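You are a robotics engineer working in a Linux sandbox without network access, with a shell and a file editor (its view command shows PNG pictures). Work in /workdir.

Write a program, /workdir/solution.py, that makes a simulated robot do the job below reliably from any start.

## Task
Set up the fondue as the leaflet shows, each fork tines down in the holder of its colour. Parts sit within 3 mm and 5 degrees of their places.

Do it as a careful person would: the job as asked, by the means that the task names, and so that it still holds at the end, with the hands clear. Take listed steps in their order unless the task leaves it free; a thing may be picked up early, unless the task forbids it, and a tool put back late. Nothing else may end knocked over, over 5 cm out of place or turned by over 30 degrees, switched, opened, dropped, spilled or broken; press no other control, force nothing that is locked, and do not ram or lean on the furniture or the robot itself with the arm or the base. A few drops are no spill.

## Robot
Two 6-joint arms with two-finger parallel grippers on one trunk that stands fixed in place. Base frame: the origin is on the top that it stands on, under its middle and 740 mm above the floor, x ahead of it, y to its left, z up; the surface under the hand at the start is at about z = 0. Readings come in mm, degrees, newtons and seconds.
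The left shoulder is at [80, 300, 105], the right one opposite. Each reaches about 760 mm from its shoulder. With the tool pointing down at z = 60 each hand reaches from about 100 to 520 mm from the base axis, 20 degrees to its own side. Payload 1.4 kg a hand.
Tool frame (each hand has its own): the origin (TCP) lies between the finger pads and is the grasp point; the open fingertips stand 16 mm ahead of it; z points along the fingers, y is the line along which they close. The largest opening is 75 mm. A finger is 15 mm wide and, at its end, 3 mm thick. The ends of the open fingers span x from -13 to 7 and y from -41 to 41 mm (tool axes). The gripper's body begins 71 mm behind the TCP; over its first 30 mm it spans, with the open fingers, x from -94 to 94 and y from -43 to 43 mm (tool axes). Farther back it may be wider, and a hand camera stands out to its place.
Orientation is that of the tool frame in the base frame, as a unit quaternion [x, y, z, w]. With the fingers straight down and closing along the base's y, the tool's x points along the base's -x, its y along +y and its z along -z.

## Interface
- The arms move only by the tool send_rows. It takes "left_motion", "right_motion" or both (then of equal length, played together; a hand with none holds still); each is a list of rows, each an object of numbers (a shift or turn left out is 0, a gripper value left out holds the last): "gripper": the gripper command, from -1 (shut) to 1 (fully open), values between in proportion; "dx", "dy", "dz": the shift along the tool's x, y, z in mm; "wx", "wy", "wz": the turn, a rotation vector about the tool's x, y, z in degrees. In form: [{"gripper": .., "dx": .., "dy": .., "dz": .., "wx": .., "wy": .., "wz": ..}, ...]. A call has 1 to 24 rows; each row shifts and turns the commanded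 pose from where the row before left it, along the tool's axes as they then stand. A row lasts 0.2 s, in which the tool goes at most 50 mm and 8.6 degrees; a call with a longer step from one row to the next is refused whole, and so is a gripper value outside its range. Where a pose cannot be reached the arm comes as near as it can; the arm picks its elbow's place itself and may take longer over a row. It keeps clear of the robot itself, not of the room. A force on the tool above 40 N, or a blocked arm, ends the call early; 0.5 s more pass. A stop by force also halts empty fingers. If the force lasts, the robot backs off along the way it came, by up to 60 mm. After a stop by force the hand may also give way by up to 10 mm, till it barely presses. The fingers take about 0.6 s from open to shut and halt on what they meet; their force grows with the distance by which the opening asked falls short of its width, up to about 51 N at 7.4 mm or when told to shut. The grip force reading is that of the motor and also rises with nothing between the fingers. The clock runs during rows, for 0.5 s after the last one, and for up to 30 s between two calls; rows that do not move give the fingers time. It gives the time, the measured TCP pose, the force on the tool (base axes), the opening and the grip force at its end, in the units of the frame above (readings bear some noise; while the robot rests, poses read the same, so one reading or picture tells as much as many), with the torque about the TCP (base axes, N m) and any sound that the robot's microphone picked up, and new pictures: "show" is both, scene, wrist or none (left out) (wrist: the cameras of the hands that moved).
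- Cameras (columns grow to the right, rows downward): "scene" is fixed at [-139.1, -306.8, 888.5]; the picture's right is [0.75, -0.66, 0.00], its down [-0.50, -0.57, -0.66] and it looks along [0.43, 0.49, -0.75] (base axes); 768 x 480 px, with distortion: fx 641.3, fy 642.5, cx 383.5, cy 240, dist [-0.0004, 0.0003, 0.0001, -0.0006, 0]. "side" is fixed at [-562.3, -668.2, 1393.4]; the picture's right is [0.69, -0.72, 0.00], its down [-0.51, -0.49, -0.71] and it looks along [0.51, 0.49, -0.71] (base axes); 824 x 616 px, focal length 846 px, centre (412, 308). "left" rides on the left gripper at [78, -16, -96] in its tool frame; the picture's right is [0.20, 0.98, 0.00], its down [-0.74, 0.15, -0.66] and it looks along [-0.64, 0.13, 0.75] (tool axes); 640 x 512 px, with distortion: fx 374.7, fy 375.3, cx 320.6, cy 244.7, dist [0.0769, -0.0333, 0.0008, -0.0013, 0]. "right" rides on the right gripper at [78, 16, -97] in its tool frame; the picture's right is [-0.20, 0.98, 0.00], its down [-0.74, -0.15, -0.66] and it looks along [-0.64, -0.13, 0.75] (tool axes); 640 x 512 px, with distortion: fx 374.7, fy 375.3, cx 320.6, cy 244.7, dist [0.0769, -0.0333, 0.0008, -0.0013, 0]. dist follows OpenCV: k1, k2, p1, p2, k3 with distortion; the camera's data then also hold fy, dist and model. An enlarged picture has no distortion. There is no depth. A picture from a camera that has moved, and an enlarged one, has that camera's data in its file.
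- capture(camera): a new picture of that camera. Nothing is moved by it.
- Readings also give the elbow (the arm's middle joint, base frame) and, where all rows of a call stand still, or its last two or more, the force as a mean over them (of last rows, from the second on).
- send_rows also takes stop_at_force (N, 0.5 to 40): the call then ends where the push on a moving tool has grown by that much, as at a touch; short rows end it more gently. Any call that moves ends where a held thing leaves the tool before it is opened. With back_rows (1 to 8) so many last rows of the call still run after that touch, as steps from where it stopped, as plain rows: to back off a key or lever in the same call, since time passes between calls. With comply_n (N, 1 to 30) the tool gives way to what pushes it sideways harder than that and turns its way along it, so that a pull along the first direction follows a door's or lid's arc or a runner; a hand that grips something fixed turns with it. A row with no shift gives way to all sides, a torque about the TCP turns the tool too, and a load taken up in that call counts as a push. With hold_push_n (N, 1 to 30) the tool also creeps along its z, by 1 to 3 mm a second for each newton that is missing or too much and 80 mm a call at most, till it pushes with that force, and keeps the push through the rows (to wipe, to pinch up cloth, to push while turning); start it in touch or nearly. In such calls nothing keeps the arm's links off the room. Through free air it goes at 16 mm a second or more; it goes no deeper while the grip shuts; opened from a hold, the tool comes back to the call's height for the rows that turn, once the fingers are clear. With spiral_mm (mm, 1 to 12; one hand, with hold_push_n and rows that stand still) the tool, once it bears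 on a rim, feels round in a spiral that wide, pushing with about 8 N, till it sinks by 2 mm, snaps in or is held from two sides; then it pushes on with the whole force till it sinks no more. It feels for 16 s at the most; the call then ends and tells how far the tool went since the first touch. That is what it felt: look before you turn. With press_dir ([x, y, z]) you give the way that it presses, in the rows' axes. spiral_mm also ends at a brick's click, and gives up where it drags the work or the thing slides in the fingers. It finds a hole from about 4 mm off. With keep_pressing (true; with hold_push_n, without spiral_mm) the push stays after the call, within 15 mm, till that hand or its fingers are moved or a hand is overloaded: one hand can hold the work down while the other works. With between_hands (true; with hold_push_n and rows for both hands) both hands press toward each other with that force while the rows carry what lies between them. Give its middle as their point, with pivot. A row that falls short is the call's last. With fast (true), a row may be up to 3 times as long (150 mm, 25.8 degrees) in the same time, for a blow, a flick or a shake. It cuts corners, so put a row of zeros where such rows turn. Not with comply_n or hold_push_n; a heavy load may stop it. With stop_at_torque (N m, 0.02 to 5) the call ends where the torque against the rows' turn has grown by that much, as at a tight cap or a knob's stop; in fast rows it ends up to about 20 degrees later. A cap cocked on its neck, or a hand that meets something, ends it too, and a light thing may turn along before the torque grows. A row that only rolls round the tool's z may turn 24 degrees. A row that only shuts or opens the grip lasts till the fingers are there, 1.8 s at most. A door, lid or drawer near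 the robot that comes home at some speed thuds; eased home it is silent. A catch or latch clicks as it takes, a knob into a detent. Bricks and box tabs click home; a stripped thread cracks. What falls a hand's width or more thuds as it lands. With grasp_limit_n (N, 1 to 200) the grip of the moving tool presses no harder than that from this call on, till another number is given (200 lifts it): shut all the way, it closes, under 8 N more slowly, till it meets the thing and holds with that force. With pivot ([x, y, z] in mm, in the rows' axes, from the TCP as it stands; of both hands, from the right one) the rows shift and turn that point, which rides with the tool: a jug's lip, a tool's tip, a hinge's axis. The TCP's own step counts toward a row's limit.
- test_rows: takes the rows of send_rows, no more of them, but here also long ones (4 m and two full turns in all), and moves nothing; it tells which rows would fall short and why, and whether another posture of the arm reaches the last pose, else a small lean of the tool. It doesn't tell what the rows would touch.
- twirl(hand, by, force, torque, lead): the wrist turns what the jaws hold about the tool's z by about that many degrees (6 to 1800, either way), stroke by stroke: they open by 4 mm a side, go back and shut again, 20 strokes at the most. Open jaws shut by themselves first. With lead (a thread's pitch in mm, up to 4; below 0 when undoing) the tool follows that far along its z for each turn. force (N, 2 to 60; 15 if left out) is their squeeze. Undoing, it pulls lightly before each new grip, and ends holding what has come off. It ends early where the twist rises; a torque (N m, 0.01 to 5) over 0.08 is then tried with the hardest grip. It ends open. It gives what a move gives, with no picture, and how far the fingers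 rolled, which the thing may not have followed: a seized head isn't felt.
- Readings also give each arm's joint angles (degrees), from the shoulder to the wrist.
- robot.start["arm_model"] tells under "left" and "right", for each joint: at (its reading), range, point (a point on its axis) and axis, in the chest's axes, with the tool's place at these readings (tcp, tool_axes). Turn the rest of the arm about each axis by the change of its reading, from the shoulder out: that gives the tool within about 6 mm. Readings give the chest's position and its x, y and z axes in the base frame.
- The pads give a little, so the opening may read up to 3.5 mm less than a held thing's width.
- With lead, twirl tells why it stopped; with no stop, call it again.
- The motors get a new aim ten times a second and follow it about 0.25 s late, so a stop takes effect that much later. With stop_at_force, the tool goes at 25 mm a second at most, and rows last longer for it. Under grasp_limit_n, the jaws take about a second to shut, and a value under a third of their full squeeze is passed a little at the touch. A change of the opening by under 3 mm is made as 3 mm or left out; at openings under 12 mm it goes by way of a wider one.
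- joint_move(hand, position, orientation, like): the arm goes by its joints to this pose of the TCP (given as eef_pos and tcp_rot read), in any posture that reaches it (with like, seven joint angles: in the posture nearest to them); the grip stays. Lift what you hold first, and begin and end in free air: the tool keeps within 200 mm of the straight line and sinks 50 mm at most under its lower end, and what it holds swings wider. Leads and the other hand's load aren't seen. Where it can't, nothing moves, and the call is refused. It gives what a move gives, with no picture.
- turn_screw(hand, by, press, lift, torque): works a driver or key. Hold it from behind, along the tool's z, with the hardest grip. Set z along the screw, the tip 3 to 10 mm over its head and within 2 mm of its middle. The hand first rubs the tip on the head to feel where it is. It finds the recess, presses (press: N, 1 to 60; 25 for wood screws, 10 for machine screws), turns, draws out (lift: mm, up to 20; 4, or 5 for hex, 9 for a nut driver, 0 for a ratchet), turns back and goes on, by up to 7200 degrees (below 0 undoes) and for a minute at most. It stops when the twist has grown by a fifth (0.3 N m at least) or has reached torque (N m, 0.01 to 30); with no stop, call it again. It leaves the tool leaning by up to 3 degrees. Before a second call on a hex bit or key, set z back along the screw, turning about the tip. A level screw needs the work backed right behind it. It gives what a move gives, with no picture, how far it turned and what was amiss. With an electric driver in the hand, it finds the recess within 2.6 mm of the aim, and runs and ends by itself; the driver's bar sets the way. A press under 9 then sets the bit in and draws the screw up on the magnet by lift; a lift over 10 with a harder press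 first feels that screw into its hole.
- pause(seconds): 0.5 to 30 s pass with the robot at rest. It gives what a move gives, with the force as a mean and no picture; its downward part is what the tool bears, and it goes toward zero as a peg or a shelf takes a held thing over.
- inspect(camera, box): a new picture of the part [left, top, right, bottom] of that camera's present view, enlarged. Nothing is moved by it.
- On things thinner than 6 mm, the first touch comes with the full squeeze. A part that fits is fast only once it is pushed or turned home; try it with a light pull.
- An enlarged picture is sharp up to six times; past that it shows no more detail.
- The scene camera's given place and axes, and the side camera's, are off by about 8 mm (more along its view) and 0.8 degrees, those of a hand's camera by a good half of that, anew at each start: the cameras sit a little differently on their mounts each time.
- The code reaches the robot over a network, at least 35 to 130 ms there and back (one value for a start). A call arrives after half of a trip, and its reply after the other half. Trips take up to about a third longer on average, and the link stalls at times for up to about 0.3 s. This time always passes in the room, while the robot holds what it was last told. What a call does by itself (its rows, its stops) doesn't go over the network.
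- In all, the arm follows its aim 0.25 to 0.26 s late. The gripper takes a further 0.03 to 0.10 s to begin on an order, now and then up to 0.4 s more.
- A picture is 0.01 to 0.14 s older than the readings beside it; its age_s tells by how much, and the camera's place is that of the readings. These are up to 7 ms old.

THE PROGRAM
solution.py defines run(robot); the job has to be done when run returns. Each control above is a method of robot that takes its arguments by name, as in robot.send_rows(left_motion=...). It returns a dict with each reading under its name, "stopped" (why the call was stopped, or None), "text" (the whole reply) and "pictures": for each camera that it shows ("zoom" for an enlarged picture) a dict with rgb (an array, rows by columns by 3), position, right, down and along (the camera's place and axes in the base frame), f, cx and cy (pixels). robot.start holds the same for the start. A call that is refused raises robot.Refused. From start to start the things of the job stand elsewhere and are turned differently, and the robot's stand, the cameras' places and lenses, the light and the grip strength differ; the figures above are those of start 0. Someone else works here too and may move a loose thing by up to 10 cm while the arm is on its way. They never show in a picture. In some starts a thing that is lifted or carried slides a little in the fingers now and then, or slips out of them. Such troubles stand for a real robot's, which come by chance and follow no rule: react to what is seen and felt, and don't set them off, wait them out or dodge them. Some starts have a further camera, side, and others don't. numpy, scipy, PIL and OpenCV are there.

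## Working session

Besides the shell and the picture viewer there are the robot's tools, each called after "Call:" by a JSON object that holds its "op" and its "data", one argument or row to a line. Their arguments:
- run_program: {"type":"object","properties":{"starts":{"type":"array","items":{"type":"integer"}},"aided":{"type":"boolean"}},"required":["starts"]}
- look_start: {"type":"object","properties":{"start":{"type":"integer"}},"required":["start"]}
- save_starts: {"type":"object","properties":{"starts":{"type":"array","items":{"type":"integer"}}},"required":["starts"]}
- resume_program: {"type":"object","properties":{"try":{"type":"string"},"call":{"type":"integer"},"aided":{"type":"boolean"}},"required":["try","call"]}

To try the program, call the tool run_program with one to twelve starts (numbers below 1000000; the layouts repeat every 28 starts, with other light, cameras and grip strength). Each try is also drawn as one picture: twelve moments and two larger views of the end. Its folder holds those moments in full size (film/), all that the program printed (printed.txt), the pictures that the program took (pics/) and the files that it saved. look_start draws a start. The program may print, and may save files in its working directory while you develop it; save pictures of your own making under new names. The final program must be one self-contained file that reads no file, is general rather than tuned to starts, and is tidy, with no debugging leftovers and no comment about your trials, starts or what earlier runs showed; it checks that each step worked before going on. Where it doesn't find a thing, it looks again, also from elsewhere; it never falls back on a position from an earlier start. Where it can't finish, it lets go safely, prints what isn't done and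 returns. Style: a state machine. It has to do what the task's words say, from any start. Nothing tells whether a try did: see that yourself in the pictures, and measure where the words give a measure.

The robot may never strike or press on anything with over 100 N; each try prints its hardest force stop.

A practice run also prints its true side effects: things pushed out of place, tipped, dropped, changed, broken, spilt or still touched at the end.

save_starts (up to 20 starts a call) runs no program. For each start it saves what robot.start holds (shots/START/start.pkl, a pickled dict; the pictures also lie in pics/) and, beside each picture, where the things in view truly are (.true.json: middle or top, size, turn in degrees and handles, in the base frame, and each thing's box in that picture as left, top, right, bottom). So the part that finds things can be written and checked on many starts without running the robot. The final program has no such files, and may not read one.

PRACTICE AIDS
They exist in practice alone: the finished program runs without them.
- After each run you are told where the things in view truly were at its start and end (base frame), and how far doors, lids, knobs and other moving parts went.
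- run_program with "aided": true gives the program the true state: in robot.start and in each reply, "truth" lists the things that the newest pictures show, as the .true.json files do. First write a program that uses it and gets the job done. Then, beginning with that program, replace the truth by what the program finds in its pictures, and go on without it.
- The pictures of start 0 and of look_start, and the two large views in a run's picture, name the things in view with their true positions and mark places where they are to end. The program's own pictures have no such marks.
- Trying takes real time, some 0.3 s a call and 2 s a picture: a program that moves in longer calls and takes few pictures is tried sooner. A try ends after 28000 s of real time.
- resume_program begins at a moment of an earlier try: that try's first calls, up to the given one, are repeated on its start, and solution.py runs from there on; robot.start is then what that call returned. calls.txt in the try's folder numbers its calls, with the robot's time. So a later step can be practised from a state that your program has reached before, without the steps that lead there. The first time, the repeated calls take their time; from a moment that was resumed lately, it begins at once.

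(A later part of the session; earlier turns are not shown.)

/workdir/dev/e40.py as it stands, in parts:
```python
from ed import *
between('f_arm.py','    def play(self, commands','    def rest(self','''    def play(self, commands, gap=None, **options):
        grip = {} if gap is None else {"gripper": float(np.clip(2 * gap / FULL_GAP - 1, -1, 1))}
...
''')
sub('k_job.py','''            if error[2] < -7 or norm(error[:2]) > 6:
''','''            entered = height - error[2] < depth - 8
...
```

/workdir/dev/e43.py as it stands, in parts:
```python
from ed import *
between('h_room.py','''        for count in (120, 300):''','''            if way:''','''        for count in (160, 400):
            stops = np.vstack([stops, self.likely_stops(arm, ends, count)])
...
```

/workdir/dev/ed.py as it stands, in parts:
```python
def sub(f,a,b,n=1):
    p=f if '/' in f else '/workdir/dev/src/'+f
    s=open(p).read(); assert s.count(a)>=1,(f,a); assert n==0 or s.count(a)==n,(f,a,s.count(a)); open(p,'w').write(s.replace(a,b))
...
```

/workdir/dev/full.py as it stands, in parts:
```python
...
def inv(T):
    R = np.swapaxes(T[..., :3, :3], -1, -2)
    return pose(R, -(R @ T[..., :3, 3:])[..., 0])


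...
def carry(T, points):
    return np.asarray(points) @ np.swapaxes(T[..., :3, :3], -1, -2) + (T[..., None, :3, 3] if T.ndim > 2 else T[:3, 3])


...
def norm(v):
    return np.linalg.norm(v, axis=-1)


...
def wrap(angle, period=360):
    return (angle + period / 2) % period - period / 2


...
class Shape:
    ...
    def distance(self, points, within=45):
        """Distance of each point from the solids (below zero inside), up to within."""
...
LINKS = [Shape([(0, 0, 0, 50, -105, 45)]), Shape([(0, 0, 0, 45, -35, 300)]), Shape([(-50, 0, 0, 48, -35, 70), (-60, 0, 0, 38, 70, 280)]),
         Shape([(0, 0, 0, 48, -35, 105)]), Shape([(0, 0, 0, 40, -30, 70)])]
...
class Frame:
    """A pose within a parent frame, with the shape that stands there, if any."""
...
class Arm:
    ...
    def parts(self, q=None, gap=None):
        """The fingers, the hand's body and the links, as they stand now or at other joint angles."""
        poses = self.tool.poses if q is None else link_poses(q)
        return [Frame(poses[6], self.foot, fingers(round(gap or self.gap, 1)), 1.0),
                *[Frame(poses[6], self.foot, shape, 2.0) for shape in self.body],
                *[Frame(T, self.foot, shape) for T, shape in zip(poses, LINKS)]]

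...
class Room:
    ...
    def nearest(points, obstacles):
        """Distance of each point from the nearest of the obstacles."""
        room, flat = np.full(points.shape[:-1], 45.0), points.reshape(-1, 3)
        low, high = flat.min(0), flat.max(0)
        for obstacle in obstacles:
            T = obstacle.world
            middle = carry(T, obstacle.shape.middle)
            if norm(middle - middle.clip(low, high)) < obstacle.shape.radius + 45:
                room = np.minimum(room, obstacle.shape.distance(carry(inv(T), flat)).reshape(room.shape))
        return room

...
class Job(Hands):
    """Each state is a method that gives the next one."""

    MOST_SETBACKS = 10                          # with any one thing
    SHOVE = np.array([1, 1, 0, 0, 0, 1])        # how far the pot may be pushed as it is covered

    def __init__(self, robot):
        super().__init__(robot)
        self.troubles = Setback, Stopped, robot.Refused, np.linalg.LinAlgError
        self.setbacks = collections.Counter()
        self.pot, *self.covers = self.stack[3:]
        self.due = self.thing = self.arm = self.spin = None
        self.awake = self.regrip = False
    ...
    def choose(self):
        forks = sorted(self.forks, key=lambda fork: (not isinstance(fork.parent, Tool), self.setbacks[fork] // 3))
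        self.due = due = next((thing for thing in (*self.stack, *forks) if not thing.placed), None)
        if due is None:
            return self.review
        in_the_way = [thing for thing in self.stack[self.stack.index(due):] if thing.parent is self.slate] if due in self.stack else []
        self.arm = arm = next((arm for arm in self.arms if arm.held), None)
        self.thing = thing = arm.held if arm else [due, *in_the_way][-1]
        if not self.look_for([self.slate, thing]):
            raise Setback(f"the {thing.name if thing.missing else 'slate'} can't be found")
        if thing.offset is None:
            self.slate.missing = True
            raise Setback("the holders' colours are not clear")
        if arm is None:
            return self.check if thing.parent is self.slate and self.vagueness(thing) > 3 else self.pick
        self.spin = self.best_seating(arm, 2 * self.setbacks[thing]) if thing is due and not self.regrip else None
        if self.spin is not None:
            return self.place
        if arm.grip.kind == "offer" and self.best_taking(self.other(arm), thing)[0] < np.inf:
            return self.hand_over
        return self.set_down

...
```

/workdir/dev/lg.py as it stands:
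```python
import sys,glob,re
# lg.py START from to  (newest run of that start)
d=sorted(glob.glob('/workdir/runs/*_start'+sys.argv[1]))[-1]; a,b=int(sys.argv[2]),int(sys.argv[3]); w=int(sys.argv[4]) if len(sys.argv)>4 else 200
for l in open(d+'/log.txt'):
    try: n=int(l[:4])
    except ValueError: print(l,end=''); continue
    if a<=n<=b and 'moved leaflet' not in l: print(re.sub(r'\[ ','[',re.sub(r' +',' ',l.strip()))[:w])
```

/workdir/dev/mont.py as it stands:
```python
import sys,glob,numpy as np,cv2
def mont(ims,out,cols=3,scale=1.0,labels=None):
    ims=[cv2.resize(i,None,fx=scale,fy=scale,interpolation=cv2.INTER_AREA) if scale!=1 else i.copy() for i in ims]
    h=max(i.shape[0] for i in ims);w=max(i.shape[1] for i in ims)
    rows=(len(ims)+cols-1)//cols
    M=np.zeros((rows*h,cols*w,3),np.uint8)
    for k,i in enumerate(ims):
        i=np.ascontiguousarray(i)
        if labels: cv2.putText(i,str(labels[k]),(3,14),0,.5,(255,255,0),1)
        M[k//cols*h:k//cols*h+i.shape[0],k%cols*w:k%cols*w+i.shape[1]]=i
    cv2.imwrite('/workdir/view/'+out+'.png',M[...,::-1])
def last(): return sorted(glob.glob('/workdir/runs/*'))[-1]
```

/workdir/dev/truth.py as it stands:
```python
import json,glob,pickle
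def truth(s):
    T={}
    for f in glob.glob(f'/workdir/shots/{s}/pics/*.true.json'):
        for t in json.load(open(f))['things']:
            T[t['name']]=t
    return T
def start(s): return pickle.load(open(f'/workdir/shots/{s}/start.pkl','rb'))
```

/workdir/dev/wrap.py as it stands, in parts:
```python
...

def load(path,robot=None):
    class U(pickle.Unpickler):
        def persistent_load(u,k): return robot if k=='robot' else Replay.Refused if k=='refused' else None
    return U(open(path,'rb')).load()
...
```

View /workdir/view/a.png

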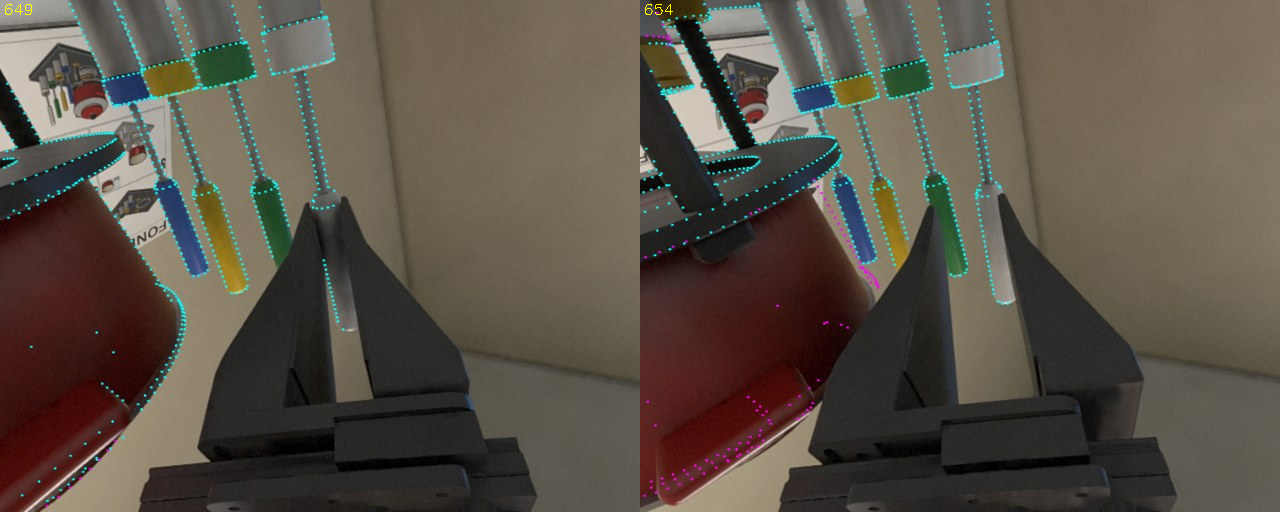

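```bash
cd /workdir/dev; python lg.py 304 790 812 170 | grep -v outlook | cut -c1-170 | tail -22; echo; python lg.py 319 268 284 150 | cut -c1-150; echo;  python lg.py 310 292 312 200 | cut -c1-200
```

```text
790 1158 app r z 79 err [0.4 -1. -0.6 -0. -0.1 0. ] trim [1.4 -0.9 0.4 0.2 -0.3 0. ] F [0.1 0. 2.7]
791 1159 app r z 75 err [-3.5 0.1 -2.1 -0.2 0. 0.3] trim [-1. -0.7 -1. 0.2 -0.3 0.2] F [-0.9 -2.1 1.8]
793 1160 look l gap 9.3 z1.7 d283 e72 slate 311/0.96; white 101/0.92 [-0. -0.1 0.5 0.1 0. -0.2]; err [-11.5 3.9 -3.3] tilt 0.2/0; serr [-12. 4.8 0.3]; vg 0.90
794 1160 look r gap 10.5 !splas 22/0.55; white 71/0.79 [0.1 -0.1 -0.2 -0. -0. -0.1]; err [-11.5 3.9 -3.4] tilt 0.2/0; vg 0.49
795 1162 app r z 71 err [-2.4 1.2 0.6 -0.1 -0. 0.3] trim [-2.7 0.2 -0.6 0.1 -0.3 0.3] F [0.1 0.9 3.2]
797 1164 app r z 83 err [1.4 -1.5 2.9 0.1 0.2 -0.2] trim [-1.6 -0.9 1.5 0.2 -0.2 0.3] F [2.9 7.8 1.3]
798 1165 app r z 79 err [2.2 0.6 3.7 0.5 0. -0.2] trim [-0.1 -0.9 4.1 0.4 -0.2 0.2] F [2.6 8. 1.5]
799 1166 app r z 75 err [0.8 0.4 -0.7 0.3 0.1 -0.1] trim [0.6 -1. 3.5 0.6 -0.1 0.1] F [3.4 8.8 1.4]
801 1167 look l gap 9.3 z1.7 d284 e73 slate 300/0.96; white 95/0.92 [-0.2 -0. 0.1 -0. 0. 0. ]; err [-12. 4.3 -2.8] tilt 0.4/0; serr [-12. 4.7 0.3]; vg 0.87
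802 1167 look r gap 10.5 white 71/0.76 [0. -0. -0.2 -0. -0. 0. ]; err [-12.2 4.5 -3. ] tilt 0.4/0; vg 0.48
803 1169 app r z 71 err [-0.2 1.3 0.2 0.3 0. 0.1] trim [0.5 -0.4 3.6 0.7 -0.1 0.2] F [2.7 7.7 1.4]
804 1170 app r z 66 err [-1.8 0.7 -3.9 -0.1 0.1 0.2] trim [-0.1 -0.1 2.1 0.7 -0.1 0.2] F [0.7 3.6 2.4]
805 1171 app r z 61 err [-2.3 0.2 -4.6 -0.4 0.3 0.2] trim [-0.9 0.2 0.2 0.6 0. 0.3] F [0.3 0.4 3.1]
806 1172 app r z 56 err [-3.6 -2.2 -6.4 -0.9 0.5 0.2] trim [-2. -0.2 -2.3 0.3 0.2 0.3] F [-0.2 0.9 6.2]
807 1173 app r z 51 err [-4.2 -5.2 -10.4 -1.9 0.9 0.1] trim [-3.2 -1.2 -6.3 -0.2 0.4 0.3] F [-2. -7. 3.8]
807 1173 SETBACK place Setback the white fork does not go down
807 1173 RECOVER white fork
810 1177 PLACE white fork
812 1187 put right white fork at [309. 289.3 14.8] q [76.1 42.3 76.2 -9.1 38.1 12.6]

268 376 app r z 22 err [0.1 -0.4 -0.2 0.4 -0.2 -0.2] trim [1.2 1.6 -0.8 0.4 -0.3 -0.2] F [1.4 -1. 1.4]
269 377 grasped True gap 66.9
272 381 look r gap 66.9 splas 445/0.89 [-0. 0.5 -0.3 0. -0. -0.2]; err [-3.9 -1.8 -0.4] tilt 0.1/0
272 381 SET_DOWN splash guard
272 381 put right splash guard at [160. 160. 0.] q [77.4 49.5 53.1 67.9 2.2 17. ]
272 381 SETBACK set_down Setback no clear way for the right arm
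272 381 RECOVER splash guard
274 395 SET_DOWN splash guard
274 395 put right splash guard at [160. 160. 0.] q [77.4 49.5 53.1 67.9 2.2 17. ]
278 418 look r gap 66.9 slate 201/0.90; splas 447/0.94 [0. 0. 0. 0. -0.1 0. ]; err [-0.2 0.3 -0.1] tilt 0.9/1; serr [0.6 -1.2 0.2]
279 420 app r z 15 err [1.4 1.9 0.1 0.5 -0.5 0.7] trim [0.8 1.2 0.1 0.2 -0.2 0.3] F [0.9 4.4 2.2]
280 420 app r z 11 err [0.7 0.3 -2.1 0.2 -0.4 0.1] trim [1.2 1.3 -1.4 0.3 -0.4 0.4] F [-0.8 0.8 0.5]
281 421 app r z 7 err [0.6 -0.4 -0.5 0.1 -0.4 0.1] trim [1.5 1. -1.8 0.4 -0.6 0.5] F [-0.3 2. 1.8]
283 422 look r gap 66.9 slate 173/0.95; splas 447/0.91 [-0. 0. -0. 0. 0. 0.2]; err [-0.1 0.7 -0.4] tilt 0.3/0; serr [0.6 -1.3 0.2]
284 424 app r z 3 err [0.4 1.1 2.5 0.4 -0.4 0.1] trim [1.7 1.7 -0. 0.6 -0.8 0.5] F [1.4 10.4 1.7]

292 423 look l gap 9.0 z1.9 d262 e44 slate 132/0.87; pot 465/0.94 [-0.3 -1.2 -0.6 -0.7 0.3 -0.3]; err [-3.1 1.6 0.5] tilt 0.1/0; serr [-2.8 1.6 0.4]; vg 0.37
293 423 look r gap 17.1 slate 119/0.93; pot 249/0.96 [-0.4 0.3 0.3 -0.1 0.1 0.1]; err [-3. 1.7 0.6] tilt 0.1/0; serr [-2.8 1.6 0.4]; vg 0.28
293 423 CHECK pot
293 423 MISFIT pot 0.33 [0.7 -0.4 0. -0.1 0.3 179.7] abs [0.4 -0.9 0.3] TRUE [0.5 -1.2 0.1] tilt 0
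293 423 MISFIT pot 0.33 [0.7 -0.4 0. -0.1 0.3 179.7] abs [0.4 -0.9 0.3] TRUE [0.5 -1.2 0.1] tilt 0
293 423 PICK splash guard
294 428 grasp right splash guard top tilt 30 at [511. -184.1 34.5] q [18.8 34.1 84.2 42. 22.1 44.7]
298 437 look r gap 75.0 !splas 358/0.10 [0.8 -2.8 1.6 -0.5 0.2 -0.9] MISSING; err [83.1 2.4 0.1] tilt 0.0/0
298 437 SETBACK pick Setback the splash guard is not where it was
298 437 RECOVER splash guard
305 451 look r gap 9.5 slate 93/0.87; splas 204/0.92 found; err [1.6 1.2 0.1] tilt 0.0/0; serr [-2.8 1.5 0.4]
305 451 PICK splash guard
307 460 grasp left splash guard top tilt 40 at [428.9 -182.1 33.8] q [-53.7 55.5 50.7 34.6 -5. -7.1]
312 470 look l gap 74.8 splas 355/0.92 [-0.9 0.9 -0.8 0. 0. 0.2]; err [1.3 1.7 0. ] tilt 0.1/0
```

```bash
cd /workdir/dev; cat src/c_belief.py; cat src/e_find.py
```

```text
# ---------------------------------------------------------------- what is believed: a tree of frames and a Kalman filter

class Frame:
    """A pose within a parent frame, with the shape that stands there, if any."""

    def __init__(self, T=np.eye(4), parent=None, shape=None, grow=-0.25):
        self.T, self.parent, self.shape, self.grow = np.array(T), parent, shape, grow
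        self.slots = np.zeros(0, int)

    @property
    def world(self):
        return self.T if self.parent is None else self.parent.world @ self.T

    def lineage(self):
        return [self] + (self.parent.lineage() if self.parent else [])

    def slopes(self):
        """How each of the frame's unknowns shifts and turns it, in its parent's axes."""
        return np.eye(6)

    def correct(self, step):
        self.T = changed(self.T, step)


class Belief:
    """The joint covariance of the errors of all frames that are not known exactly."""

    MODEL_ERROR = np.array([0.15, 0.15, 0.15, 0.12, 0.12, 0.12])

    def __init__(self):
        self.frames, self.cov = [], np.zeros((0, 0))

    def add(self, frame, sigmas):
        frame.slots = len(self.cov) + np.arange(len(sigmas))
        self.frames.append(frame)
        self.cov = np.pad(self.cov, (0, len(sigmas)))
        self.loosen(frame.slots, sigmas)
        return frame

    def loosen(self, slots, doubt, keep=1.0):
        """Keeps this share of the errors in these slots and adds new ones (sigmas or a covariance)."""
        self.cov[slots] *= np.reshape(keep, (-1, 1))
        self.cov[:, slots] *= keep
        self.cov[np.ix_(slots, slots)] += doubt if np.ndim(doubt) == 2 else np.diag(np.square(doubt))

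    def link(self, thing, base):
        """How the unknowns shift and turn a thing against a base frame, in the room's axes."""
        H, origin = np.zeros((6, len(self.cov))), thing.world[:3, 3]
        for sign, end in ((1, thing), (-1, base)):
            for frame in end.lineage() if end else []:
                if len(frame.slots):
                    axes = both(frame.parent.world) if frame.parent else np.eye(6)
                    H[:, frame.slots] += sign * lever(origin - frame.world[:3, 3]) @ axes @ frame.slopes()
        return H

    def doubt(self, thing, base=None):
        H = self.link(thing, base)
        return H @ self.cov @ H.T

    def hand_over(self, thing, parent):
        """Makes a thing ride on another frame."""
        back = inv(parent.world) if parent else np.eye(4)
        H = both(back) @ self.link(thing, parent)
        self.cov[thing.slots] = H @ self.cov
        self.cov[:, thing.slots] = self.cov @ H.T
        thing.T, thing.parent = back @ thing.world, parent

    def measure(self, H, information, pull):
        gain = self.cov @ H.T @ np.linalg.inv(np.eye(6) + information @ H @ self.cov @ H.T)
        self.cov = self.cov - gain @ information @ H @ self.cov
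        self.cov = (self.cov + self.cov.T) / 2
        step = gain @ pull
        for frame in self.frames:
            frame.correct(step[frame.slots])

    def learn(self, fit):
        size = np.repeat([norm(fit.step[:3]), norm(fit.step[3:])], 3)
        damping = np.linalg.inv(np.eye(6) + fit.information @ np.diag(self.MODEL_ERROR ** 2 + (0.03 * size) ** 2))
        self.measure(self.link(fit.thing, fit.view), damping @ fit.information, damping @ (fit.information + fit.firmness) @ fit.step)

    def level(self, thing, base, height):
        """Takes it as given that a thing stands upright at this height."""
        information = np.diag([0, 0, 10, 25, 25, 0])
        T = thing.world
        self.measure(self.link(thing, base), information, information @ np.r_[0, 0, height - T[2, 3], np.cross(T[:3, 2], UP) / RAD])
# ---------------------------------------------------------------- finding a thing anywhere on the table

# Each colour's ranges of brightness, of red over green and of green over blue, as logarithms against the table's own.
TINTS = {"dark": ((-9, -0.35), (-0.2, 0.22), (-0.2, 0.22)), "plain": ((-9, 9), (-0.2, 0.22), (-0.25, 0.25)),
         "white": ((0.08, 9), (-0.15, 0.15), (-0.15, 0.15)), "cream": ((-0.6, 9), (0, 0.22), (0.02, 0.32)),
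         "red": ((-9, 9), (0.25, 9), (-0.15, 0.4)), "brass": ((-9, 9), (0, 0.5), (0.35, 9)),
         "yellow": ((-0.45, 9), (-0.15, 0.35), (0.4, 9)), "green": ((-9, 9), (-9, -0.25), (0.15, 9)),
         "blue": ((-9, 9), (-9, 0), (-9, -0.28)), "table": ((-0.42, 0.22), (-0.1, 0.1), (-0.13, 0.13))}
TABLE_STEP, TABLE_SIZE = 20.0, (34, 62)
TABLE = np.column_stack(grid(*map(np.arange, TABLE_SIZE), [0])) * TABLE_STEP + (40, -440, 0)
CELL = 3.0


def has_colour(values, table, colour):
    if colour == "painted":
        return np.any([has_colour(values, table, each) for each in COLOURS], 0)
    if colour.startswith("not "):
        return ~has_colour(values, table, colour[4:])
    ratios = (values / table) ** 2
    tint = np.log(np.stack([ratios.mean(-1), ratios[..., 0] / ratios[..., 1], ratios[..., 1] / ratios[..., 2]], -1))
    low, high = np.transpose(TINTS[colour])
    return ((tint > low) & (tint < high)).all(-1)


def looks_right(view, table, fit):
    """Whether a fit has edges enough to speak for itself, or else each visible group of marks has its colour; the first has to show."""
    groups = [has_colour(view.colours(carry(fit.placed.world, points), fit.others), table, colour) for colour, points in fit.thing.shape.marks]
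    return fit.count > (80 if view.dazzled else 200) and fit.share > 0.85 or len(groups[0]) >= 3 and all(group.mean() >= 0.5 for group in groups if len(group) >= 3)


def likely_poses(view, table, thing, lying, others, count=3):
    """The shifts and turns of a lying pose with which a thing best matches a view's colours and the run of its edges."""
    eye = view.world[:3, 3]
    spots = TABLE[view.sees(TABLE) & (norm(TABLE - eye) < 1.9 * view.f[0])]
    if len(spots) < 4:
        return []
    turns = rz(thing.table_turns) @ lying
    above = carry(inv(lying), 1000 * UP)
    edges, tangents, _ = thing.shape.edges(above, thing.shape.radius / 7)
    shown = ~thing.shape.hides(edges, above, -0.25) & (np.abs(tangents @ unit(above)) < 0.2)
    edges, tangents = carry(turns, edges[shown]), tangents[shown] @ turns[:, :3, :3].swapaxes(1, 2)
    margin = int(norm(edges[0, :, :2]).max() / CELL) + 6
    xs, ys = (np.arange(low - margin * CELL, high + (margin + 1) * CELL, CELL) for low, high in zip(spots.min(0), spots.max(0)[:2]))
    level = int(np.clip(np.log2(CELL * view.f[0] / np.median(norm(spots - eye))), 0, 2))

    @functools.cache
    def layer(z):
        """The picture laid flat at a height, and where it shows that height."""
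        points = np.stack(np.broadcast_arrays(xs[:, None], ys, z), -1)
        few = points[1::3, 1::3]
        seen = view.sees(few.reshape(-1, 3), others).reshape(few.shape[:2]).astype(np.float32)
        return view.sample(view.project(points)[0], level), cv2.resize(seen, (len(ys), len(xs)))

    colours = np.zeros((len(turns), len(xs) - 2 * margin, len(ys) - 2 * margin), np.float32)
    for colour, points in thing.shape.marks:
        points = carry(turns, points)
        values, seen = layer(round(points[0, :, 2].mean()))
        match = cv2.dilate(has_colour(values, table, colour).astype(np.float32), np.ones((3, 3))) * seen + 0.45 * (1 - seen)
        match /= points.shape[1] * len(thing.shape.marks)
        for total, cells in zip(colours, np.rint(points[..., :2] / CELL).astype(int) + margin):
            for i, j in cells:
                total += match[i:i + total.shape[0], j:j + total.shape[1]]
    kept = np.flatnonzero(colours > 0.55)
    kept = kept[np.argsort(-colours.flat[kept])[:50000]]
    k, i, j = np.unravel_index(kept, colours.shape)
    score = colours.flat[kept]

    heights = 4 * np.rint(edges[0, :, 2] / 4)
    cells = np.rint(edges[..., :2] / CELL).astype(int) + margin
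    for z in np.unique(heights) if len(kept) else ():
        values, seen = layer(z)
        slope = cv2.Sobel(values, -1, 0, 1) + 1j * cv2.Sobel(values, -1, 1, 0)
        run = seen * (slope ** 2).sum(2) / ((np.abs(slope) ** 2).sum(2) + 60 ** 2)
        for n in np.flatnonzero(heights == z):
            across = (tangents[:, n, 1] + 1j * tangents[:, n, 0]) ** 2
            score += (run[i + cells[k, n, 0], j + cells[k, n, 1]] * across[k]).real / len(heights)

    poses, found = at(xs[i + margin], ys[j + margin], 0) @ turns[k], []
    while len(score) and score.max() > 0.98 and len(found) < count:
        found.append(poses[score.argmax()])
        score[(norm(poses[:, :2, 3] - found[-1][:2, 3]) < 15) & (angle_between(poses[:, :3, 0], found[-1][:3, 0]) < 90)] = 0
    return found
```

```bash
cd /workdir/dev; cat src/d_see.py; sed -n 1,97p src/b_shapes.py
```

```text
# ---------------------------------------------------------------- pictures, and fitting shapes to their edges

def camera_pose(picture):
    return tidy(pose(np.c_[picture["right"], picture["down"], picture["along"]], picture["position"]))


def in_sight(points, eye, things):
    """Which points none of these things hides from eye."""
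    seen = np.ones(len(points), bool)
    for thing in things:
        T = thing.world
        rays, middle = points[seen] - eye, carry(T, thing.shape.middle) - eye
        share = np.clip(rays @ middle / (rays * rays).sum(1), 0, 1)
        passing = norm(rays * share[:, None] - middle) < thing.shape.radius + 5
        if passing.any():
            passing[passing] = thing.shape.hides(carry(inv(T), rays[passing] + eye), carry(inv(T), eye), thing.grow)
            seen[seen] = ~passing
    return seen


class View(Frame):
    """A picture, taken by a camera's frame among the robot's parts that block its sight."""

    FINEST = 3.0            # pixels for each mm, beyond which enlarging shows more than the shapes hold

    def __init__(self, picture, camera, blockers):
        super().__init__(parent=camera)
        eye = self.world[:3, 3]
        self.blockers = [b for b in blockers if b.shape.distance(carry(inv(b.world), [eye]))[0] > 5]
        self.rgb = picture["rgb"]
        self.f = np.array([picture["f"], picture.get("fy", picture["f"])])
        self.centre = np.array([picture["cx"], picture["cy"]]) - 0.5
        self.dist = picture.get("dist", np.zeros(5))
        self.size = np.array(self.rgb.shape[1::-1])

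    def glare(self):
        """Where the picture is blown out, so that no edge can show."""
        return cv2.erode(cv2.blur(self.rgb, (3, 3)).min(2), np.ones((5, 5))) > 245

    @property
    def dazzled(self):
        return self.glare.mean() > 0.15

    def levels(self):
        levels = [cv2.GaussianBlur(np.sqrt(self.rgb.astype(np.float32) + 4) * 16, (0, 0), 0.7)]
        for _ in range(3):
            levels.append(cv2.pyrDown(levels[-1]))
        return levels

    def narrow(self, points):
        """Narrows the view to the part that shows these points, if that is small enough to be worth it, and gives that part."""
        pixels, depth = self.project(points[self.sees(points)])
        if len(pixels) < 5:
            return None
        fineness = self.f[0] / np.median(depth)
        share = max(*(np.ptp(pixels, axis=0) + 24 * fineness) / self.size, fineness / self.FINEST, 1 / 6)
        if share > 0.75:
            return None
        corner = ((pixels.min(0) + pixels.max(0) - share * self.size) / 2).clip(0, (1 - share) * self.size)
        self.f, self.centre = self.f / share, (self.centre - corner) / share
        return np.r_[corner, corner + share * self.size].astype(int).tolist()

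    def project(self, points):
        """Pixels and depths of points in the room."""
        local = carry(inv(self.world), points)
        depth = local[..., 2]
        a, b = (np.clip(local[..., i] / np.maximum(depth, 1), -1.2, 1.2) for i in (0, 1))
        k1, k2, p1, p2, _ = self.dist
        r = a * a + b * b
        gain = 1 + k1 * r + k2 * r * r
        bent = np.stack([a * gain + 2 * p1 * a * b + p2 * (r + 2 * a * a), b * gain + 2 * p2 * a * b + p1 * (r + 2 * b * b)], -1)
        return bent * self.f + self.centre, depth

    def sees(self, points, things=()):
        """Which points lie in the picture, hidden neither by the robot nor by these things."""
        pixels, depth = self.project(points)
        seen = (depth > 20) & (pixels > 3).all(-1) & (pixels < self.size - 4).all(-1)
        seen[seen] = in_sight(points[seen], self.world[:3, 3], [*self.blockers, *things])
        return seen

    def shows(self, thing, others):
        """The share of a thing's edges that lies in the picture with nothing else before it."""
        points = thing.shape.edges(carry(inv(thing.world), self.world[:3, 3]), 4)[0]
        return self.sees(carry(thing.world, points), others).mean()

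    def sample(self, pixels, level=0):
        flat = (pixels.reshape(-1, pixels.shape[-2], 2) / 2 ** level).astype(np.float32)
        values = cv2.remap(self.levels[level], flat, None, cv2.INTER_LINEAR, borderMode=cv2.BORDER_REPLICATE)
        return values.reshape(*pixels.shape[:-1], 3)

    def colours(self, points, things=()):
        """The colours of those of the points that can be seen."""
        points = points[self.sees(points, things)]
        return self.sample(self.project(points)[0][None])[0] if len(points) else np.zeros((0, 3))


class Trace:
    """The visible edge points of a thing in a view."""

    POINT_SHARE = 0.2       # neighbouring edge points err alike, so each counts for only so much
    BLUR = 0.8              # pixels by which a point may lie off its edge
    STRETCH_ERROR = 0.2     # mm and pixels by which a stretch of edge may be off as a whole

    def __init__(self, view, thing, others, spacing=6):
        T, eye = thing.world, view.world[:3, 3]
        scale = norm(carry(T, thing.shape.middle) - eye) / view.f[0]
        points, tangents, stretches = thing.shape.edges(carry(inv(T), eye), max(spacing * scale, 1.0))
        points, tangents = carry(T, points), tangents @ T[:3, :3].T
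        keep = view.sees(points, others) & (np.abs((unit(points - eye) * tangents).sum(1)) < 0.985)
        self.view, self.points, self.stretches = view, points[keep], stretches[keep]
        self.blur = np.hypot(self.BLUR, thing.shape.blur / scale)
        self.pixels, self.depths = view.project(self.points)
        self.along = unit(view.project(self.points + 0.1 * tangents[keep])[0] - self.pixels)
        self.normal = self.along[:, ::-1] * (1, -1)
        pull = ((view.project(self.points + 0.1 * np.eye(3)[:, None])[0] - self.pixels) * self.normal).sum(2).T / 0.1
        self.slopes = np.c_[pull, np.cross(self.points - T[:3, 3], pull) * RAD]     # pixels for each mm and degree

    def search(self, reach, count=5):
        """Offsets and strengths of the clearest picture edges within reach across each point."""
        level = int(np.clip(np.ceil(np.log2(reach / 20)), 0, 3))
        step = 2 ** level
        across = np.arange(-int(reach / step) - 2, int(reach / step) + 3) * step
        along = np.array([-2.5, -1.25, 0, 1.25, 2.5]) * min(step, 2)
        spots = (self.pixels[:, None, None] + along[:, None, None] * self.along[:, None, None]
                 + across[:, None] * self.normal[:, None, None])
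        values = self.view.sample(spots, level)
        rise = norm(((values[:, :, 2:] - values[:, :, :-2]) / 2).mean(1))
        sideways = norm(values[:, -1, 1:-1] - values[:, 0, 1:-1]) / (along[-1] - along[0]) * step
        left, mid, right = rise[:, :-2], rise[:, 1:-1], rise[:, 2:]
        peak = (mid > left) & (mid >= right) & (sideways[:, 1:-1] < 0.7 * mid)
        offset = across[2:-2] + step * 0.5 * (right - left) / np.maximum(2 * mid - left - right, 1e-6)
        above = np.maximum(mid - np.clip(2.2 * np.percentile(rise, 25), 1.0, 4.0), 0)
        strength = peak * above / (above + 4)
        best = np.argsort(-strength, 1)[:, :count]
        return np.take_along_axis(offset, best, 1), np.take_along_axis(strength, best, 1), step

    def evidence(self, weights, pulls):
        """The information about the thing's pose, and the pull on it, from those of its points."""
        J, members = self.slopes, self.stretches == np.unique(self.stretches)[:, None]
        slack = members @ (1 + (self.view.f[0] / self.depths) ** 2) / members.sum(1) * self.STRETCH_ERROR ** 2
        sums = members @ (J * weights[:, None])
        absorbed = sums.T / (members @ weights + 1 / slack)
        return (J.T * weights) @ J - absorbed @ sums, pulls @ J - absorbed @ (members @ pulls)

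    def promise(self):
        """The information that a picture may be expected to give."""
        weights = np.full(len(self.points), 0.6 * self.POINT_SHARE / self.blur ** 2)
        return self.evidence(weights, 0 * weights)[0]


class Fit:
    """The step (with a prior covariance, sought over spread) that lays a thing's edges on those in a view."""

    STRAY = 0.08            # the weight of the chance that a point has no edge in the picture

    def __init__(self, view, thing, others, prior, spread=None, starts=24):
        self.view, self.thing, self.others = view, thing, others
        self.firmness, self.information = np.linalg.inv(prior + 1e-6 * np.eye(6)), np.zeros((6, 6))
        self.step, self.gain, self.count = np.zeros(6), 0.0, 0
        self.keyed = 0.0                    # how many more than by chance match, of those that would move if the thing spun
        self.share = self.proven = 0.0      # the share of the edge points that match: of those clear of glare, and of all
        spread = prior if spread is None else np.linalg.inv(self.firmness + np.diag(np.power(spread, -2.0)))
        for _ in range(6):
            reach = self.improve(spread, starts)
            if reach <= 5:
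                break
            spread, starts = spread / 9 + (reach > 12) * self.cov * 8 / 9, max(1, starts // 3)
        if reach:
            self.improve(self.cov, 1)

    @property
    def cov(self):
        return np.linalg.inv(self.firmness + self.information)

    @property
    def placed(self):
        return Frame(changed(self.thing.world, self.step), shape=self.thing.shape)

    def improve(self, spread, starts):
        placed = self.placed
        trace = Trace(self.view, placed, [placed, *self.others])
        legible = ~self.view.glare[tuple(np.rint(trace.pixels).astype(int).T[::-1])]
        self.count = legible.sum()
        if self.count < 8:
            self.share = self.proven = 0.0
            return 0
        J = trace.slopes
        reach = np.clip(2.5 * np.percentile(np.sqrt(((J @ spread) * J).sum(1)), 80), 4, 150)
        offsets, strengths, fine = trace.search(reach)
        steps = np.random.default_rng(0).normal(size=(starts, 6)) @ np.linalg.cholesky(spread + 1e-9 * np.eye(6)).T
        steps[0] = 0
        squares = (J[:, :, None] * J[:, None, :]).reshape(len(J), -1)
        for width in np.r_[np.geomspace(max(reach / 4, fine), trace.blur * fine, 8), [trace.blur * fine] * 3]:
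            miss = (offsets - (steps @ J.T)[:, :, None]) / width
            match = strengths * np.exp(-0.5 * np.minimum(miss * miss, 60))
            total = match.sum(2) + self.STRAY
            weight = trace.POINT_SHARE * match / total[:, :, None] / width ** 2
            information = (weight.sum(2) @ squares).reshape(starts, 6, 6)
            pull = (weight * offsets).sum(2) @ J - self.firmness @ self.step
            steps = np.linalg.solve(information + self.firmness, pull[:, :, None])[:, :, 0]
        moved = steps + self.step
        gain = trace.POINT_SHARE * np.log(total / self.STRAY).sum(1) - 0.5 * ((moved @ self.firmness) * moved).sum(1)
        best = gain.argmax()
        matched = total[best] > 2 * self.STRAY
        self.gain, self.share, self.proven = gain[best], matched[legible].mean(), matched.mean()
        self.keyed = (matched - 0.35) @ (legible & (np.abs(J[:, 3:] @ placed.T[:3, 2]) * trace.depths > 0.02 * self.view.f[0]))
        self.information, pull = trace.evidence(weight[best].sum(1), (weight[best] * offsets).sum(1))
        self.step = change(self.thing.world, changed(placed.world, self.cov @ (pull - self.firmness @ self.step)))
        return reach
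# ---------------------------------------------------------------- the parts of the set (z = 0 is what each stands on)

def chain(points):
    return list(zip(points, points[1:]))


def outline(x, y, z, T=np.eye(4)):
    return chain(carry(T, [(-x, -y, z), (x, -y, z), (x, y, z), (-x, y, z), (-x, -y, z)]))


def wall(x, y, r, low, high):
    return x, y, r, low, r, high


def circle(r, z, count=12, start=0.0):
    return polar(r, start + np.arange(count) * 360 / count, z)


COLOURS = ("blue", "yellow", "green", "white")
SLATE_TOP, SOCKET_TOP, HOLDER_FLOOR, HOLDER_TOP = 14.0, 25.4, 14.5, 67.7
SEAT = -25.0
LEG_ANGLES = (90, 210, 330)
LEGS = circle(56, 0, 3, LEG_ANGLES[0])[:, :2]
SOCKETS = LEGS + (SEAT, 0)
HOLDERS = [(82.0, y) for y in (-57.0, -19.0, 19.0, 57.0)]

SLATE = Shape(
    tubes=[(SEAT, 0, 29.5, 32.5, SLATE_TOP, 18.8), *[(x, y, 0, 8.4, SLATE_TOP, SOCKET_TOP) for x, y in SOCKETS],
           *[(x, y, 0, r, z, HOLDER_TOP) for x, y in HOLDERS for r, z in ((8.9, SLATE_TOP), (10.3, 56.7))]],
    hulls=[box((-104.5, -79.5, 0.7), (104.5, 79.5, 12.8))],
    rings=[(SEAT, 0, 30, 19.2), (SEAT, 0, 29, SLATE_TOP), (SEAT, 0, 32.8, SLATE_TOP),
           *[(x, y, 8.7, z) for x, y in SOCKETS for z in (SLATE_TOP, SOCKET_TOP)],
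           *[(x, y, 10.4, z) for x, y in HOLDERS for z in (56.4, HOLDER_TOP)]],
    walls=[*[wall(x, y, 8.7, SLATE_TOP, SOCKET_TOP) for x, y in SOCKETS],
           *[wall(x, y, *sizes) for x, y in HOLDERS for sizes in ((8.9, SLATE_TOP, 56), (10.4, 57, HOLDER_TOP))]],
    lines=outline(104.85, 79.85, 12.8) + outline(104.85, 79.85, 0.5),
    marks=[("dark", np.column_stack(grid([-95, -45, -5, 45], [-70, -15, 15, 70], [SLATE_TOP]))),
           ("brass", np.vstack([circle(6.5, SOCKET_TOP, 4) + (x, y, 0) for x, y in SOCKETS])),
           ("painted", np.vstack([circle(8, HOLDER_TOP, 4) + (x, y, 0) for x, y in HOLDERS]))])

BURNER = Shape(
    tubes=[(0, 0, 0, 27.7, 1, 22), (0, 0, 0, 24.5, 22, 31), (0, 0, 0, 23.5, 31, 32)],
    rings=[(0, 0, 27.7, 0.9), (0, 0, 28, 21.9), (0, 0, 24.5, 24), (0, 0, 24.5, 31), (0, 0, 23.5, 32), (0, 0, 11.9, 32.1)],
    walls=[wall(0, 0, 28, 2, 22)],
    marks=[("dark", circle(7, 32.1, 6)), ("plain", circle(18, 32.1))])

FLAME_RING = Shape(
    tubes=[(0, 0, 13.5, 27.6, 8, 10.8), (0, 0, 25, 27.8, 0.3, 9)],
    rings=[(0, 0, 28, 0), (0, 0, 27.8, 10.8), (0, 0, 13.4, 10.8), *[(x, y, 2.5, 10.9) for x, y, _ in circle(21, 0, 8)]],
    walls=[wall(0, 0, 27.9, 0, 9)],
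    marks=[("brass", circle(21, 11.1, 8, 22.5)), ("not brass", np.vstack([circle(6, 11.1, 4), circle(38, 11.1)]))])

STAND = Shape(
    tubes=[(0, 0, 36, 61.7, 59.6, 63.7), *[(x, y, 0, 3.6, 0.9, 60) for x, y in LEGS]],
    hulls=[box((50.5, -5.5, 63.7), (59, 5.5, 70), rz(a)) for a in LEG_ANGLES],
    rings=[*[(0, 0, r, z) for r in (36, 61.7) for z in (59.5, 63.7)], *[(x, y, 3.4, 0.8) for x, y in LEGS]],
    walls=[wall(x, y, 3.7, 1, 59.5) for x, y in LEGS],
    marks=[("dark", circle(46, 64.1))])

POT = Shape(
    tubes=[*[(0, 0, 45.1 + 0.107 * (z + 7), 47.2 + 0.107 * z, max(z, 1), min(z + 7, 55.7)) for z in range(0, 56, 7)], (0, 0, 0, 45, 1, 4)],
    hulls=[box((-14.4, 51, 42), (14.4, 69.2, 46.6), rz(a)) for a in (0, 180)],
    rings=[(0, 0, 53.75, 55.7), (0, 0, 50.8, 55.7), (0, 0, 47.8, 2.2)],
    walls=[(0, 0, 47.9, 2, 53.65, 55.7)],
    lines=[carry(rz(a) @ up(z), ends) for a in (0, 180) for z in (41.8, 46.7)
           for ends in ([(-12, 69.3, 0), (12, 69.3, 0)], *[[(x, 54, 0), (x, 67, 0)] for x in (-14.5, 14.5)])],
    marks=[("cream", circle(32, 56.1)), ("red", circle(52.2, 56.1)), ("red", np.column_stack(grid([-8, 8], [-62, 62], [48])))])

GUARD = Shape(
    tubes=[(0, 0, 31.8, 34, 14, 24), (0, 0, 45, 56, 6.9, 8.9), (0, 0, 40, 47, 9, 11.5), (0, 0, 34, 40, 11.5, 14), (0, 0, 47, 49, 0.5, 7)],
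    rings=[(0, 0, 56, 6.8), (0, 0, 56, 8.9), (0, 0, 34, 16), (0, 0, 33.9, 24), (0, 0, 31.9, 24), (0, 0, 31.8, 14)],
    walls=[wall(0, 0, 34, 16, 24)],
    marks=[("plain", circle(46, 12.5))])

LID = Shape(
    tubes=[(0, 0, 0, 35.8, 5.2, 8.3), (0, 0, 0, 18, 8, 11.1), (0, 0, 0, 4.8, 11, 19.5), (0, 0, 0, 10.6, 19.3, 27.8), (0, 0, 0, 30, 0.5, 5.5)],
    rings=[(0, 0, 35.8, 5.1), (0, 0, 35.9, 8.2), (0, 0, 10.8, 19.3), (0, 0, 10.5, 28)],
    walls=[wall(0, 0, 10.8, 19.3, 27.6), wall(0, 0, 4.8, 12.6, 19.3)],
    marks=[("red", circle(27, 10)), ("dark", circle(5, 28.5, 4))])


def fork_shape(colour):
    """A fork stands on its tines."""
    return Shape(
        tubes=[(0, 0, 0, 5.8, 98, 155), (0, 0, 0, 1.6, 2, 98)],
        rings=[(0, 0, 5.9, 98.4), (0, 0, 5, 156.3)],
        walls=[wall(0, 0, 6, 99, 154), wall(0, 0, 1.7, 23, 94), (0, 0, 3, 94, 5.7, 98)],
        marks=[(colour, np.column_stack(grid([0], [0], np.linspace(103, 151, 6)))),
               ("not " + colour, np.column_stack(grid([-15, 15], [0], [80, 110, 125, 140, 170])))],
        blur=0.45)


# ---------------------------------------------------------------- the robot

@functools.cache
def fingers(gap):
    hulls, lines = [], []
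```

```bash
cd /workdir/dev; export OMP_NUM_THREADS=1 OPENBLAS_NUM_THREADS=1; cp full.py /tmp/v10.py; python - <<'E'
from ed import *
sub('c_belief.py','''    """A pose within a parent frame, with the shape that stands there, if any."""

    def __init__(self, T=np.eye(4), parent=None, shape=None, grow=-0.25):
        self.T, self.parent, self.shape, self.grow = np.array(T), parent, shape, grow
''','''    """A pose within a parent frame, with the shape that stands there: as a screen it is wider by grow, as an obstacle by berth."""

    def __init__(self, T=np.eye(4), parent=None, shape=None, grow=-0.25, berth=0):
        self.T, self.parent, self.shape, self.grow, self.berth = np.array(T), parent, shape, grow, berth
''')
sub('f_arm.py',"*[Frame(T, self.foot, shape) for T, shape in zip(poses, LINKS)]]","*[Frame(T, self.foot, shape, berth=20) for T, shape in zip(poses, LINKS)]]")
sub('h_room.py','''            T = obstacle.world
            middle = carry(T, obstacle.shape.middle)
            if norm(middle - middle.clip(low, high)) < obstacle.shape.radius + 45:
                room = np.minimum(room, obstacle.shape.distance(carry(inv(T), flat)).reshape(room.shape))
''','''            T, within = obstacle.world, 45 + obstacle.berth
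            middle = carry(T, obstacle.shape.middle)
            if norm(middle - middle.clip(low, high)) < obstacle.shape.radius + within:
                room = np.minimum(room, obstacle.shape.distance(carry(inv(T), flat), within).reshape(room.shape) - obstacle.berth)
''')
sub('k_job.py','''            return self.review
        in_the_way''','''            return self.review
        for part in self.stack:
            part.berth = self.BERTH * (due in forks)
        in_the_way''')
sub('k_job.py','''    SHOVE = np.array''','''    BERTH = 7                                   # mm that hands keep from the finished stack
    SHOVE = np.array''')
sub('../wrap.py',"def load(path,robot=None):","M.Frame.berth=0\ndef load(path,robot=None):") if False else None
E
sed -i 's/^def load(path,robot=None):/M.Frame.berth=0\ndef load(path,robot=None):/' wrap.py; python build.py; (python sim.py $(seq 0 13) > /tmp/s1.txt 2>&1 &  python sim.py $(seq 14 27) > /tmp/s2.txt 2>&1; wait); cat /tmp/s1.txt /tmp/s2.txt | grep -v "is set up" | sed 's/\[[0-9.]* [0-9.]*s\] //g; s/ w[0-9]*\/[0-9]*//g; s/bur.*lid:/lid:/; s/route.*)\]//' | cut -c1-220
```

```text
0 lid:L29 blu:R23 yel:R12 gre:R23 whi:R20 >:L71 | 292 1645 112 45s  {}
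1 lid:L29 blu:L15 yel:L15 gre:L23 whi:L15 | 258 1495 96 26s  {}
2 lid:L40 blu:R20 >:L83 yel:L23 gre:R20 >:L73 whi:L23 | 286 1664 108 45s  {'rest': (14, 'r0', [32, 49, 59, 52, 47, 71], 'pot', ['grasp', 'settle', 'approach'])}
3 lid:L40 blu:R12 yel:R10 >:L84 gre:R15 whi:L18 (239,-149) whi:R16 | 297 1699 110 46s  {}
4 lid:L40 blu:R12 yel:R20 >:L60 gre:R15 (190,-70) gre:R16 whi:R12 (199,-64) whi:R16 | 327 1791 126 44s  {'rest': (13, 'l0', [-60, 41, 77, 25, 14, 18], 'lid', ['grasp', 'settle', 'approach'])}
5 lid:L29 blu:R26 yel:L23 gre:R20 >:L76 whi:L20 | 257 1446 94 41s  {'leafF': (1, 'l0', [19, 26, 84, 50, 3, 9], 'stand', ['draw_off', 'slide'])}
Setback in place: no clear way for the left arm
6 lid:L29 blu:L23 yel:L23 gre:R20 >:L70 whi:L23 | 276 1567 102 80s  {}
7 lid:L40 blu:R11 yel:R11 gre:R11 whi:R11 | 277 1672 98 30s  {'mill': (3, 'r1', [-28, -47, 125, 82, -49, 91], 'survey', ['look_for', 'explore', 'look_from'])}
8 lid:L40 blu:R28 yel:R26 gre:R28 whi:R15 | 272 1525 99 29s  {'mill': (4, 'r1', [-27, -47, 125, 81, -48, 92], 'survey', ['look_for', 'explore', 'look_from'])}
9 lid:L40 blu:R12 yel:R20 >:L93 gre:L20 (210,129) gre:R16 whi:L20 (219,90) whi:R16 | 345 2012 129 46s  {}
10 lid:L40 blu:L15 yel:L15 gre:L23 whi:L15 | 252 1386 92 19s  {}
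11 lid:L40 blu:R11 yel:R10 >:L81 gre:R10 >:L46 whi:R10 >:L60 | 310 1927 117 32s  {'mill': (10, 'r1', [19, -18, 104, 64, 10, -74], 'splas', ['grasp', 'go', 'swing'])}
12 lid:L40 blu:R26 yel:R28 gre:R32 whi:R23 | 284 1698 102 21s  {'rest': (11, 'l0', [-38, 51, 57, 33, -36, -45], 'pot', ['grasp'])}
13 lid:L40 blu:R26 yel:R28 gre:R32 whi:R10 >:L71 | 284 1691 105 23s  {'mill': (10, 'r1', [19, -19, 106, 70, 24, -83], 'survey', ['look_for', 'explore', 'park'])}
14 lid:L40 blu:R26 yel:R28 gre:R20 >:L97 whi:R15 (184,0) whi:R16 | 295 1713 110 36s  {'mill': (9, 'r1', [14, 40, 69, 52, 3, 8], 'splas', ['grasp', 'settle', 'approach'])}
15 lid:L40 blu:R11 yel:R11 gre:R11 whi:R15 | 285 1601 104 36s  {}
16 lid:L40 blu:R15 yel:R15 gre:R15 whi:R15 | 285 1553 104 41s  {}
17 lid:L40 blu:R28 yel:R15 gre:R23 whi:R20 >:L63 | 298 1713 110 45s  {}
Setback in place: no clear way for the left arm
18 lid:L40 blu:R10 >:L67 yel:R10 >:L71 gre:R20 >:L64 whi:R10 >:L83 | 326 2067 124 78s  {}
19 lid:L29 blu:R26 yel:R28 gre:R20 >:L77 whi:L20 (230,109) whi:R16 | 302 1787 112 57s  {'mill': (5, 'r1', [-27, -47, 124, 81, -47, 91], 'survey', ['look_for', 'explore', 'park'])}
20 lid:L40 blu:R26 yel:R15 gre:R15 whi:R15 | 274 1611 98 36s  {'mill': (5, 'r1', [-27, -47, 124, 81, -47, 91], 'survey', ['look_for', 'explore', 'park'])}
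21 lid:L40 blu:R15 yel:R20 >:L67 gre:R20 >:L57 whi:L20 | 289 1716 110 41s  {}
22 lid:L40 blu:R15 yel:L23 gre:R20 >:L79 whi:R10 >:L96 | 272 1611 100 25s  {'mill': (4, 'r1', [-27, -47, 125, 81, -48, 92], 'survey', ['look_for', 'explore', 'look_from'])}
23 lid:L40 blu:R26 yel:R28 gre:R15 whi:R15 (520,-170) whi:R10 >:L84 | 286 1700 104 28s  {'mill': (5, 'r1', [-27, -47, 124, 81, -47, 91], 'survey', ['look_for', 'explore', 'park'])}
24 lid:L29 blu:R20 >:L59 yel:R20 >:L73 gre:R11 whi:R11 | 294 1764 108 45s  {}
25 lid:L40 blu:R15 yel:R20 >:L81 gre:R20 >:L67 whi:L20 | 272 1587 100 24s  {}
26 lid:L29 blu:R20 >:L68 yel:R20 >:L63 gre:R20 >:L72 whi:L23 | 298 1686 114 30s  {}
27 lid:L40 blu:R12 yel:R10 >:L56 gre:R15 (360,-195) gre:R13 whi:L20 (230,169) whi:R16 | 312 1793 117 30s  {}
```

```bash
cd /workdir/dev; export OMP_NUM_THREADS=1 OPENBLAS_NUM_THREADS=1 SRC=/tmp/v10.py; head -8 rep.py; (python sim.py 3 4 6 9 > /tmp/s3.txt 2>&1 &  python sim.py 14 18 19 23 27 > /tmp/s4.txt 2>&1; wait); cat /tmp/s3.txt /tmp/s4.txt | grep -v "is set up" | sed 's/\[[0-9.]* [0-9.]*s\] //g; s/ w[0-9]*\/[0-9]*//g; s/bur.*lid:/lid:/; s/route.*//' | cut -c1-220; grep -c "SET_DOWN.*fork" ../runs/0{16,18,20}_*/log.txt | grep -v ":0"
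```

```text
from full import *
import pickle,glob,time
from truth import truth
from mont import mont
np.set_printoptions(precision=2,suppress=True,linewidth=200)
def load(d):
    D=pickle.load(open(d+'/log.pkl','rb'))
    for l in D['log']: l['pic']['rgb']=cv2.imdecode(l['pic']['rgb'],1)
3 lid:L40 blu:R12 yel:R10 >:L84 gre:R15 whi:L18 (239,-149) whi:R16 | 297 1699 110 27s 
4 lid:L40 blu:R12 yel:R20 >:L60 gre:R15 (190,-70) gre:R16 whi:R12 (199,-64) whi:R16 | 327 1791 126 30s 
Setback in place: no clear way for the left arm
6 lid:L29 blu:L23 yel:L23 gre:R20 >:L70 whi:L23 | 276 1567 102 55s 
9 lid:L40 blu:R12 yel:R20 >:L93 gre:L20 (210,129) gre:R16 whi:L20 (219,90) whi:R16 | 345 2012 129 50s 
14 lid:L40 blu:R26 yel:R28 gre:R20 >:L97 whi:R15 (184,0) whi:R16 | 295 1713 110 32s 
Setback in place: no clear way for the left arm
18 lid:L40 blu:R10 >:L67 yel:R10 >:L71 gre:R20 >:L64 whi:R10 >:L83 | 326 2067 124 46s 
19 lid:L29 blu:R26 yel:R28 gre:R20 >:L77 whi:L20 (230,109) whi:R16 | 302 1787 112 44s 
23 lid:L40 blu:R26 yel:R28 gre:R15 whi:R15 (520,-170) whi:R10 >:L84 | 286 1700 104 32s 
27 lid:L40 blu:R12 yel:R10 >:L56 gre:R15 (360,-195) gre:R13 whi:L20 (230,169) whi:R16 | 312 1793 117 29s 
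../runs/016_start101/log.txt:1
../runs/016_start83/log.txt:1
../runs/016_start84/log.txt:1
../runs/016_start88/log.txt:1
../runs/016_start93/log.txt:1
../runs/016_start97/log.txt:1
../runs/018_start111/log.txt:2
../runs/018_start115/log.txt:1
../runs/020_start303/log.txt:1
```

```bash
mkdir -p /tmp/x; cd /workdir/dev; cp sim.py rep.py truth.py mont.py /tmp/x/; cp /tmp/v10.py /tmp/x/full.py; cd /tmp/x; export OMP_NUM_THREADS=1 OPENBLAS_NUM_THREADS=1; (python sim.py 3 4 6 9 > /tmp/s3.txt 2>&1 &  python sim.py 14 18 19 23 27 > /tmp/s4.txt 2>&1; wait); cat /tmp/s3.txt /tmp/s4.txt | grep -v "is set up" | sed 's/\[[0-9.]* [0-9.]*s\] //g; s/ w[0-9]*\/[0-9]*//g; s/bur.*lid:/lid:/; s/route.*//' | cut -c1-220
```

```text
3 lid:L40 blu:R12 yel:R10 >:L84 gre:R15 whi:L18 (239,-149) whi:R16 | 297 1699 110 30s 
4 lid:L40 blu:R12 yel:R20 >:L60 gre:R15 (190,-70) gre:R16 whi:R12 (199,-64) whi:R16 | 327 1791 126 31s 
6 lid:L29 blu:L23 yel:L23 gre:R20 >:L70 whi:L23 | 273 1549 102 52s 
9 lid:L40 blu:R12 yel:R20 >:L93 gre:L20 (210,129) gre:R16 whi:L20 (219,90) whi:R16 | 345 2008 129 54s 
14 lid:L40 blu:R26 yel:R28 gre:R20 >:L97 whi:R15 (184,0) whi:R16 | 295 1713 110 30s 
18 lid:L40 blu:R10 >:L67 yel:R10 >:L71 gre:R20 >:L64 whi:R23 | 314 2013 118 43s 
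19 lid:L29 blu:R26 yel:R28 gre:R20 >:L77 whi:L20 (230,109) whi:R16 | 302 1787 112 51s 
23 lid:L40 blu:R26 yel:R28 gre:R15 whi:R15 (520,-170) whi:R10 >:L84 | 286 1700 104 37s 
27 lid:L40 blu:R12 yel:R10 >:L56 gre:R15 (360,-195) gre:R13 whi:L20 (230,169) whi:R16 | 312 1787 117 39s 
```

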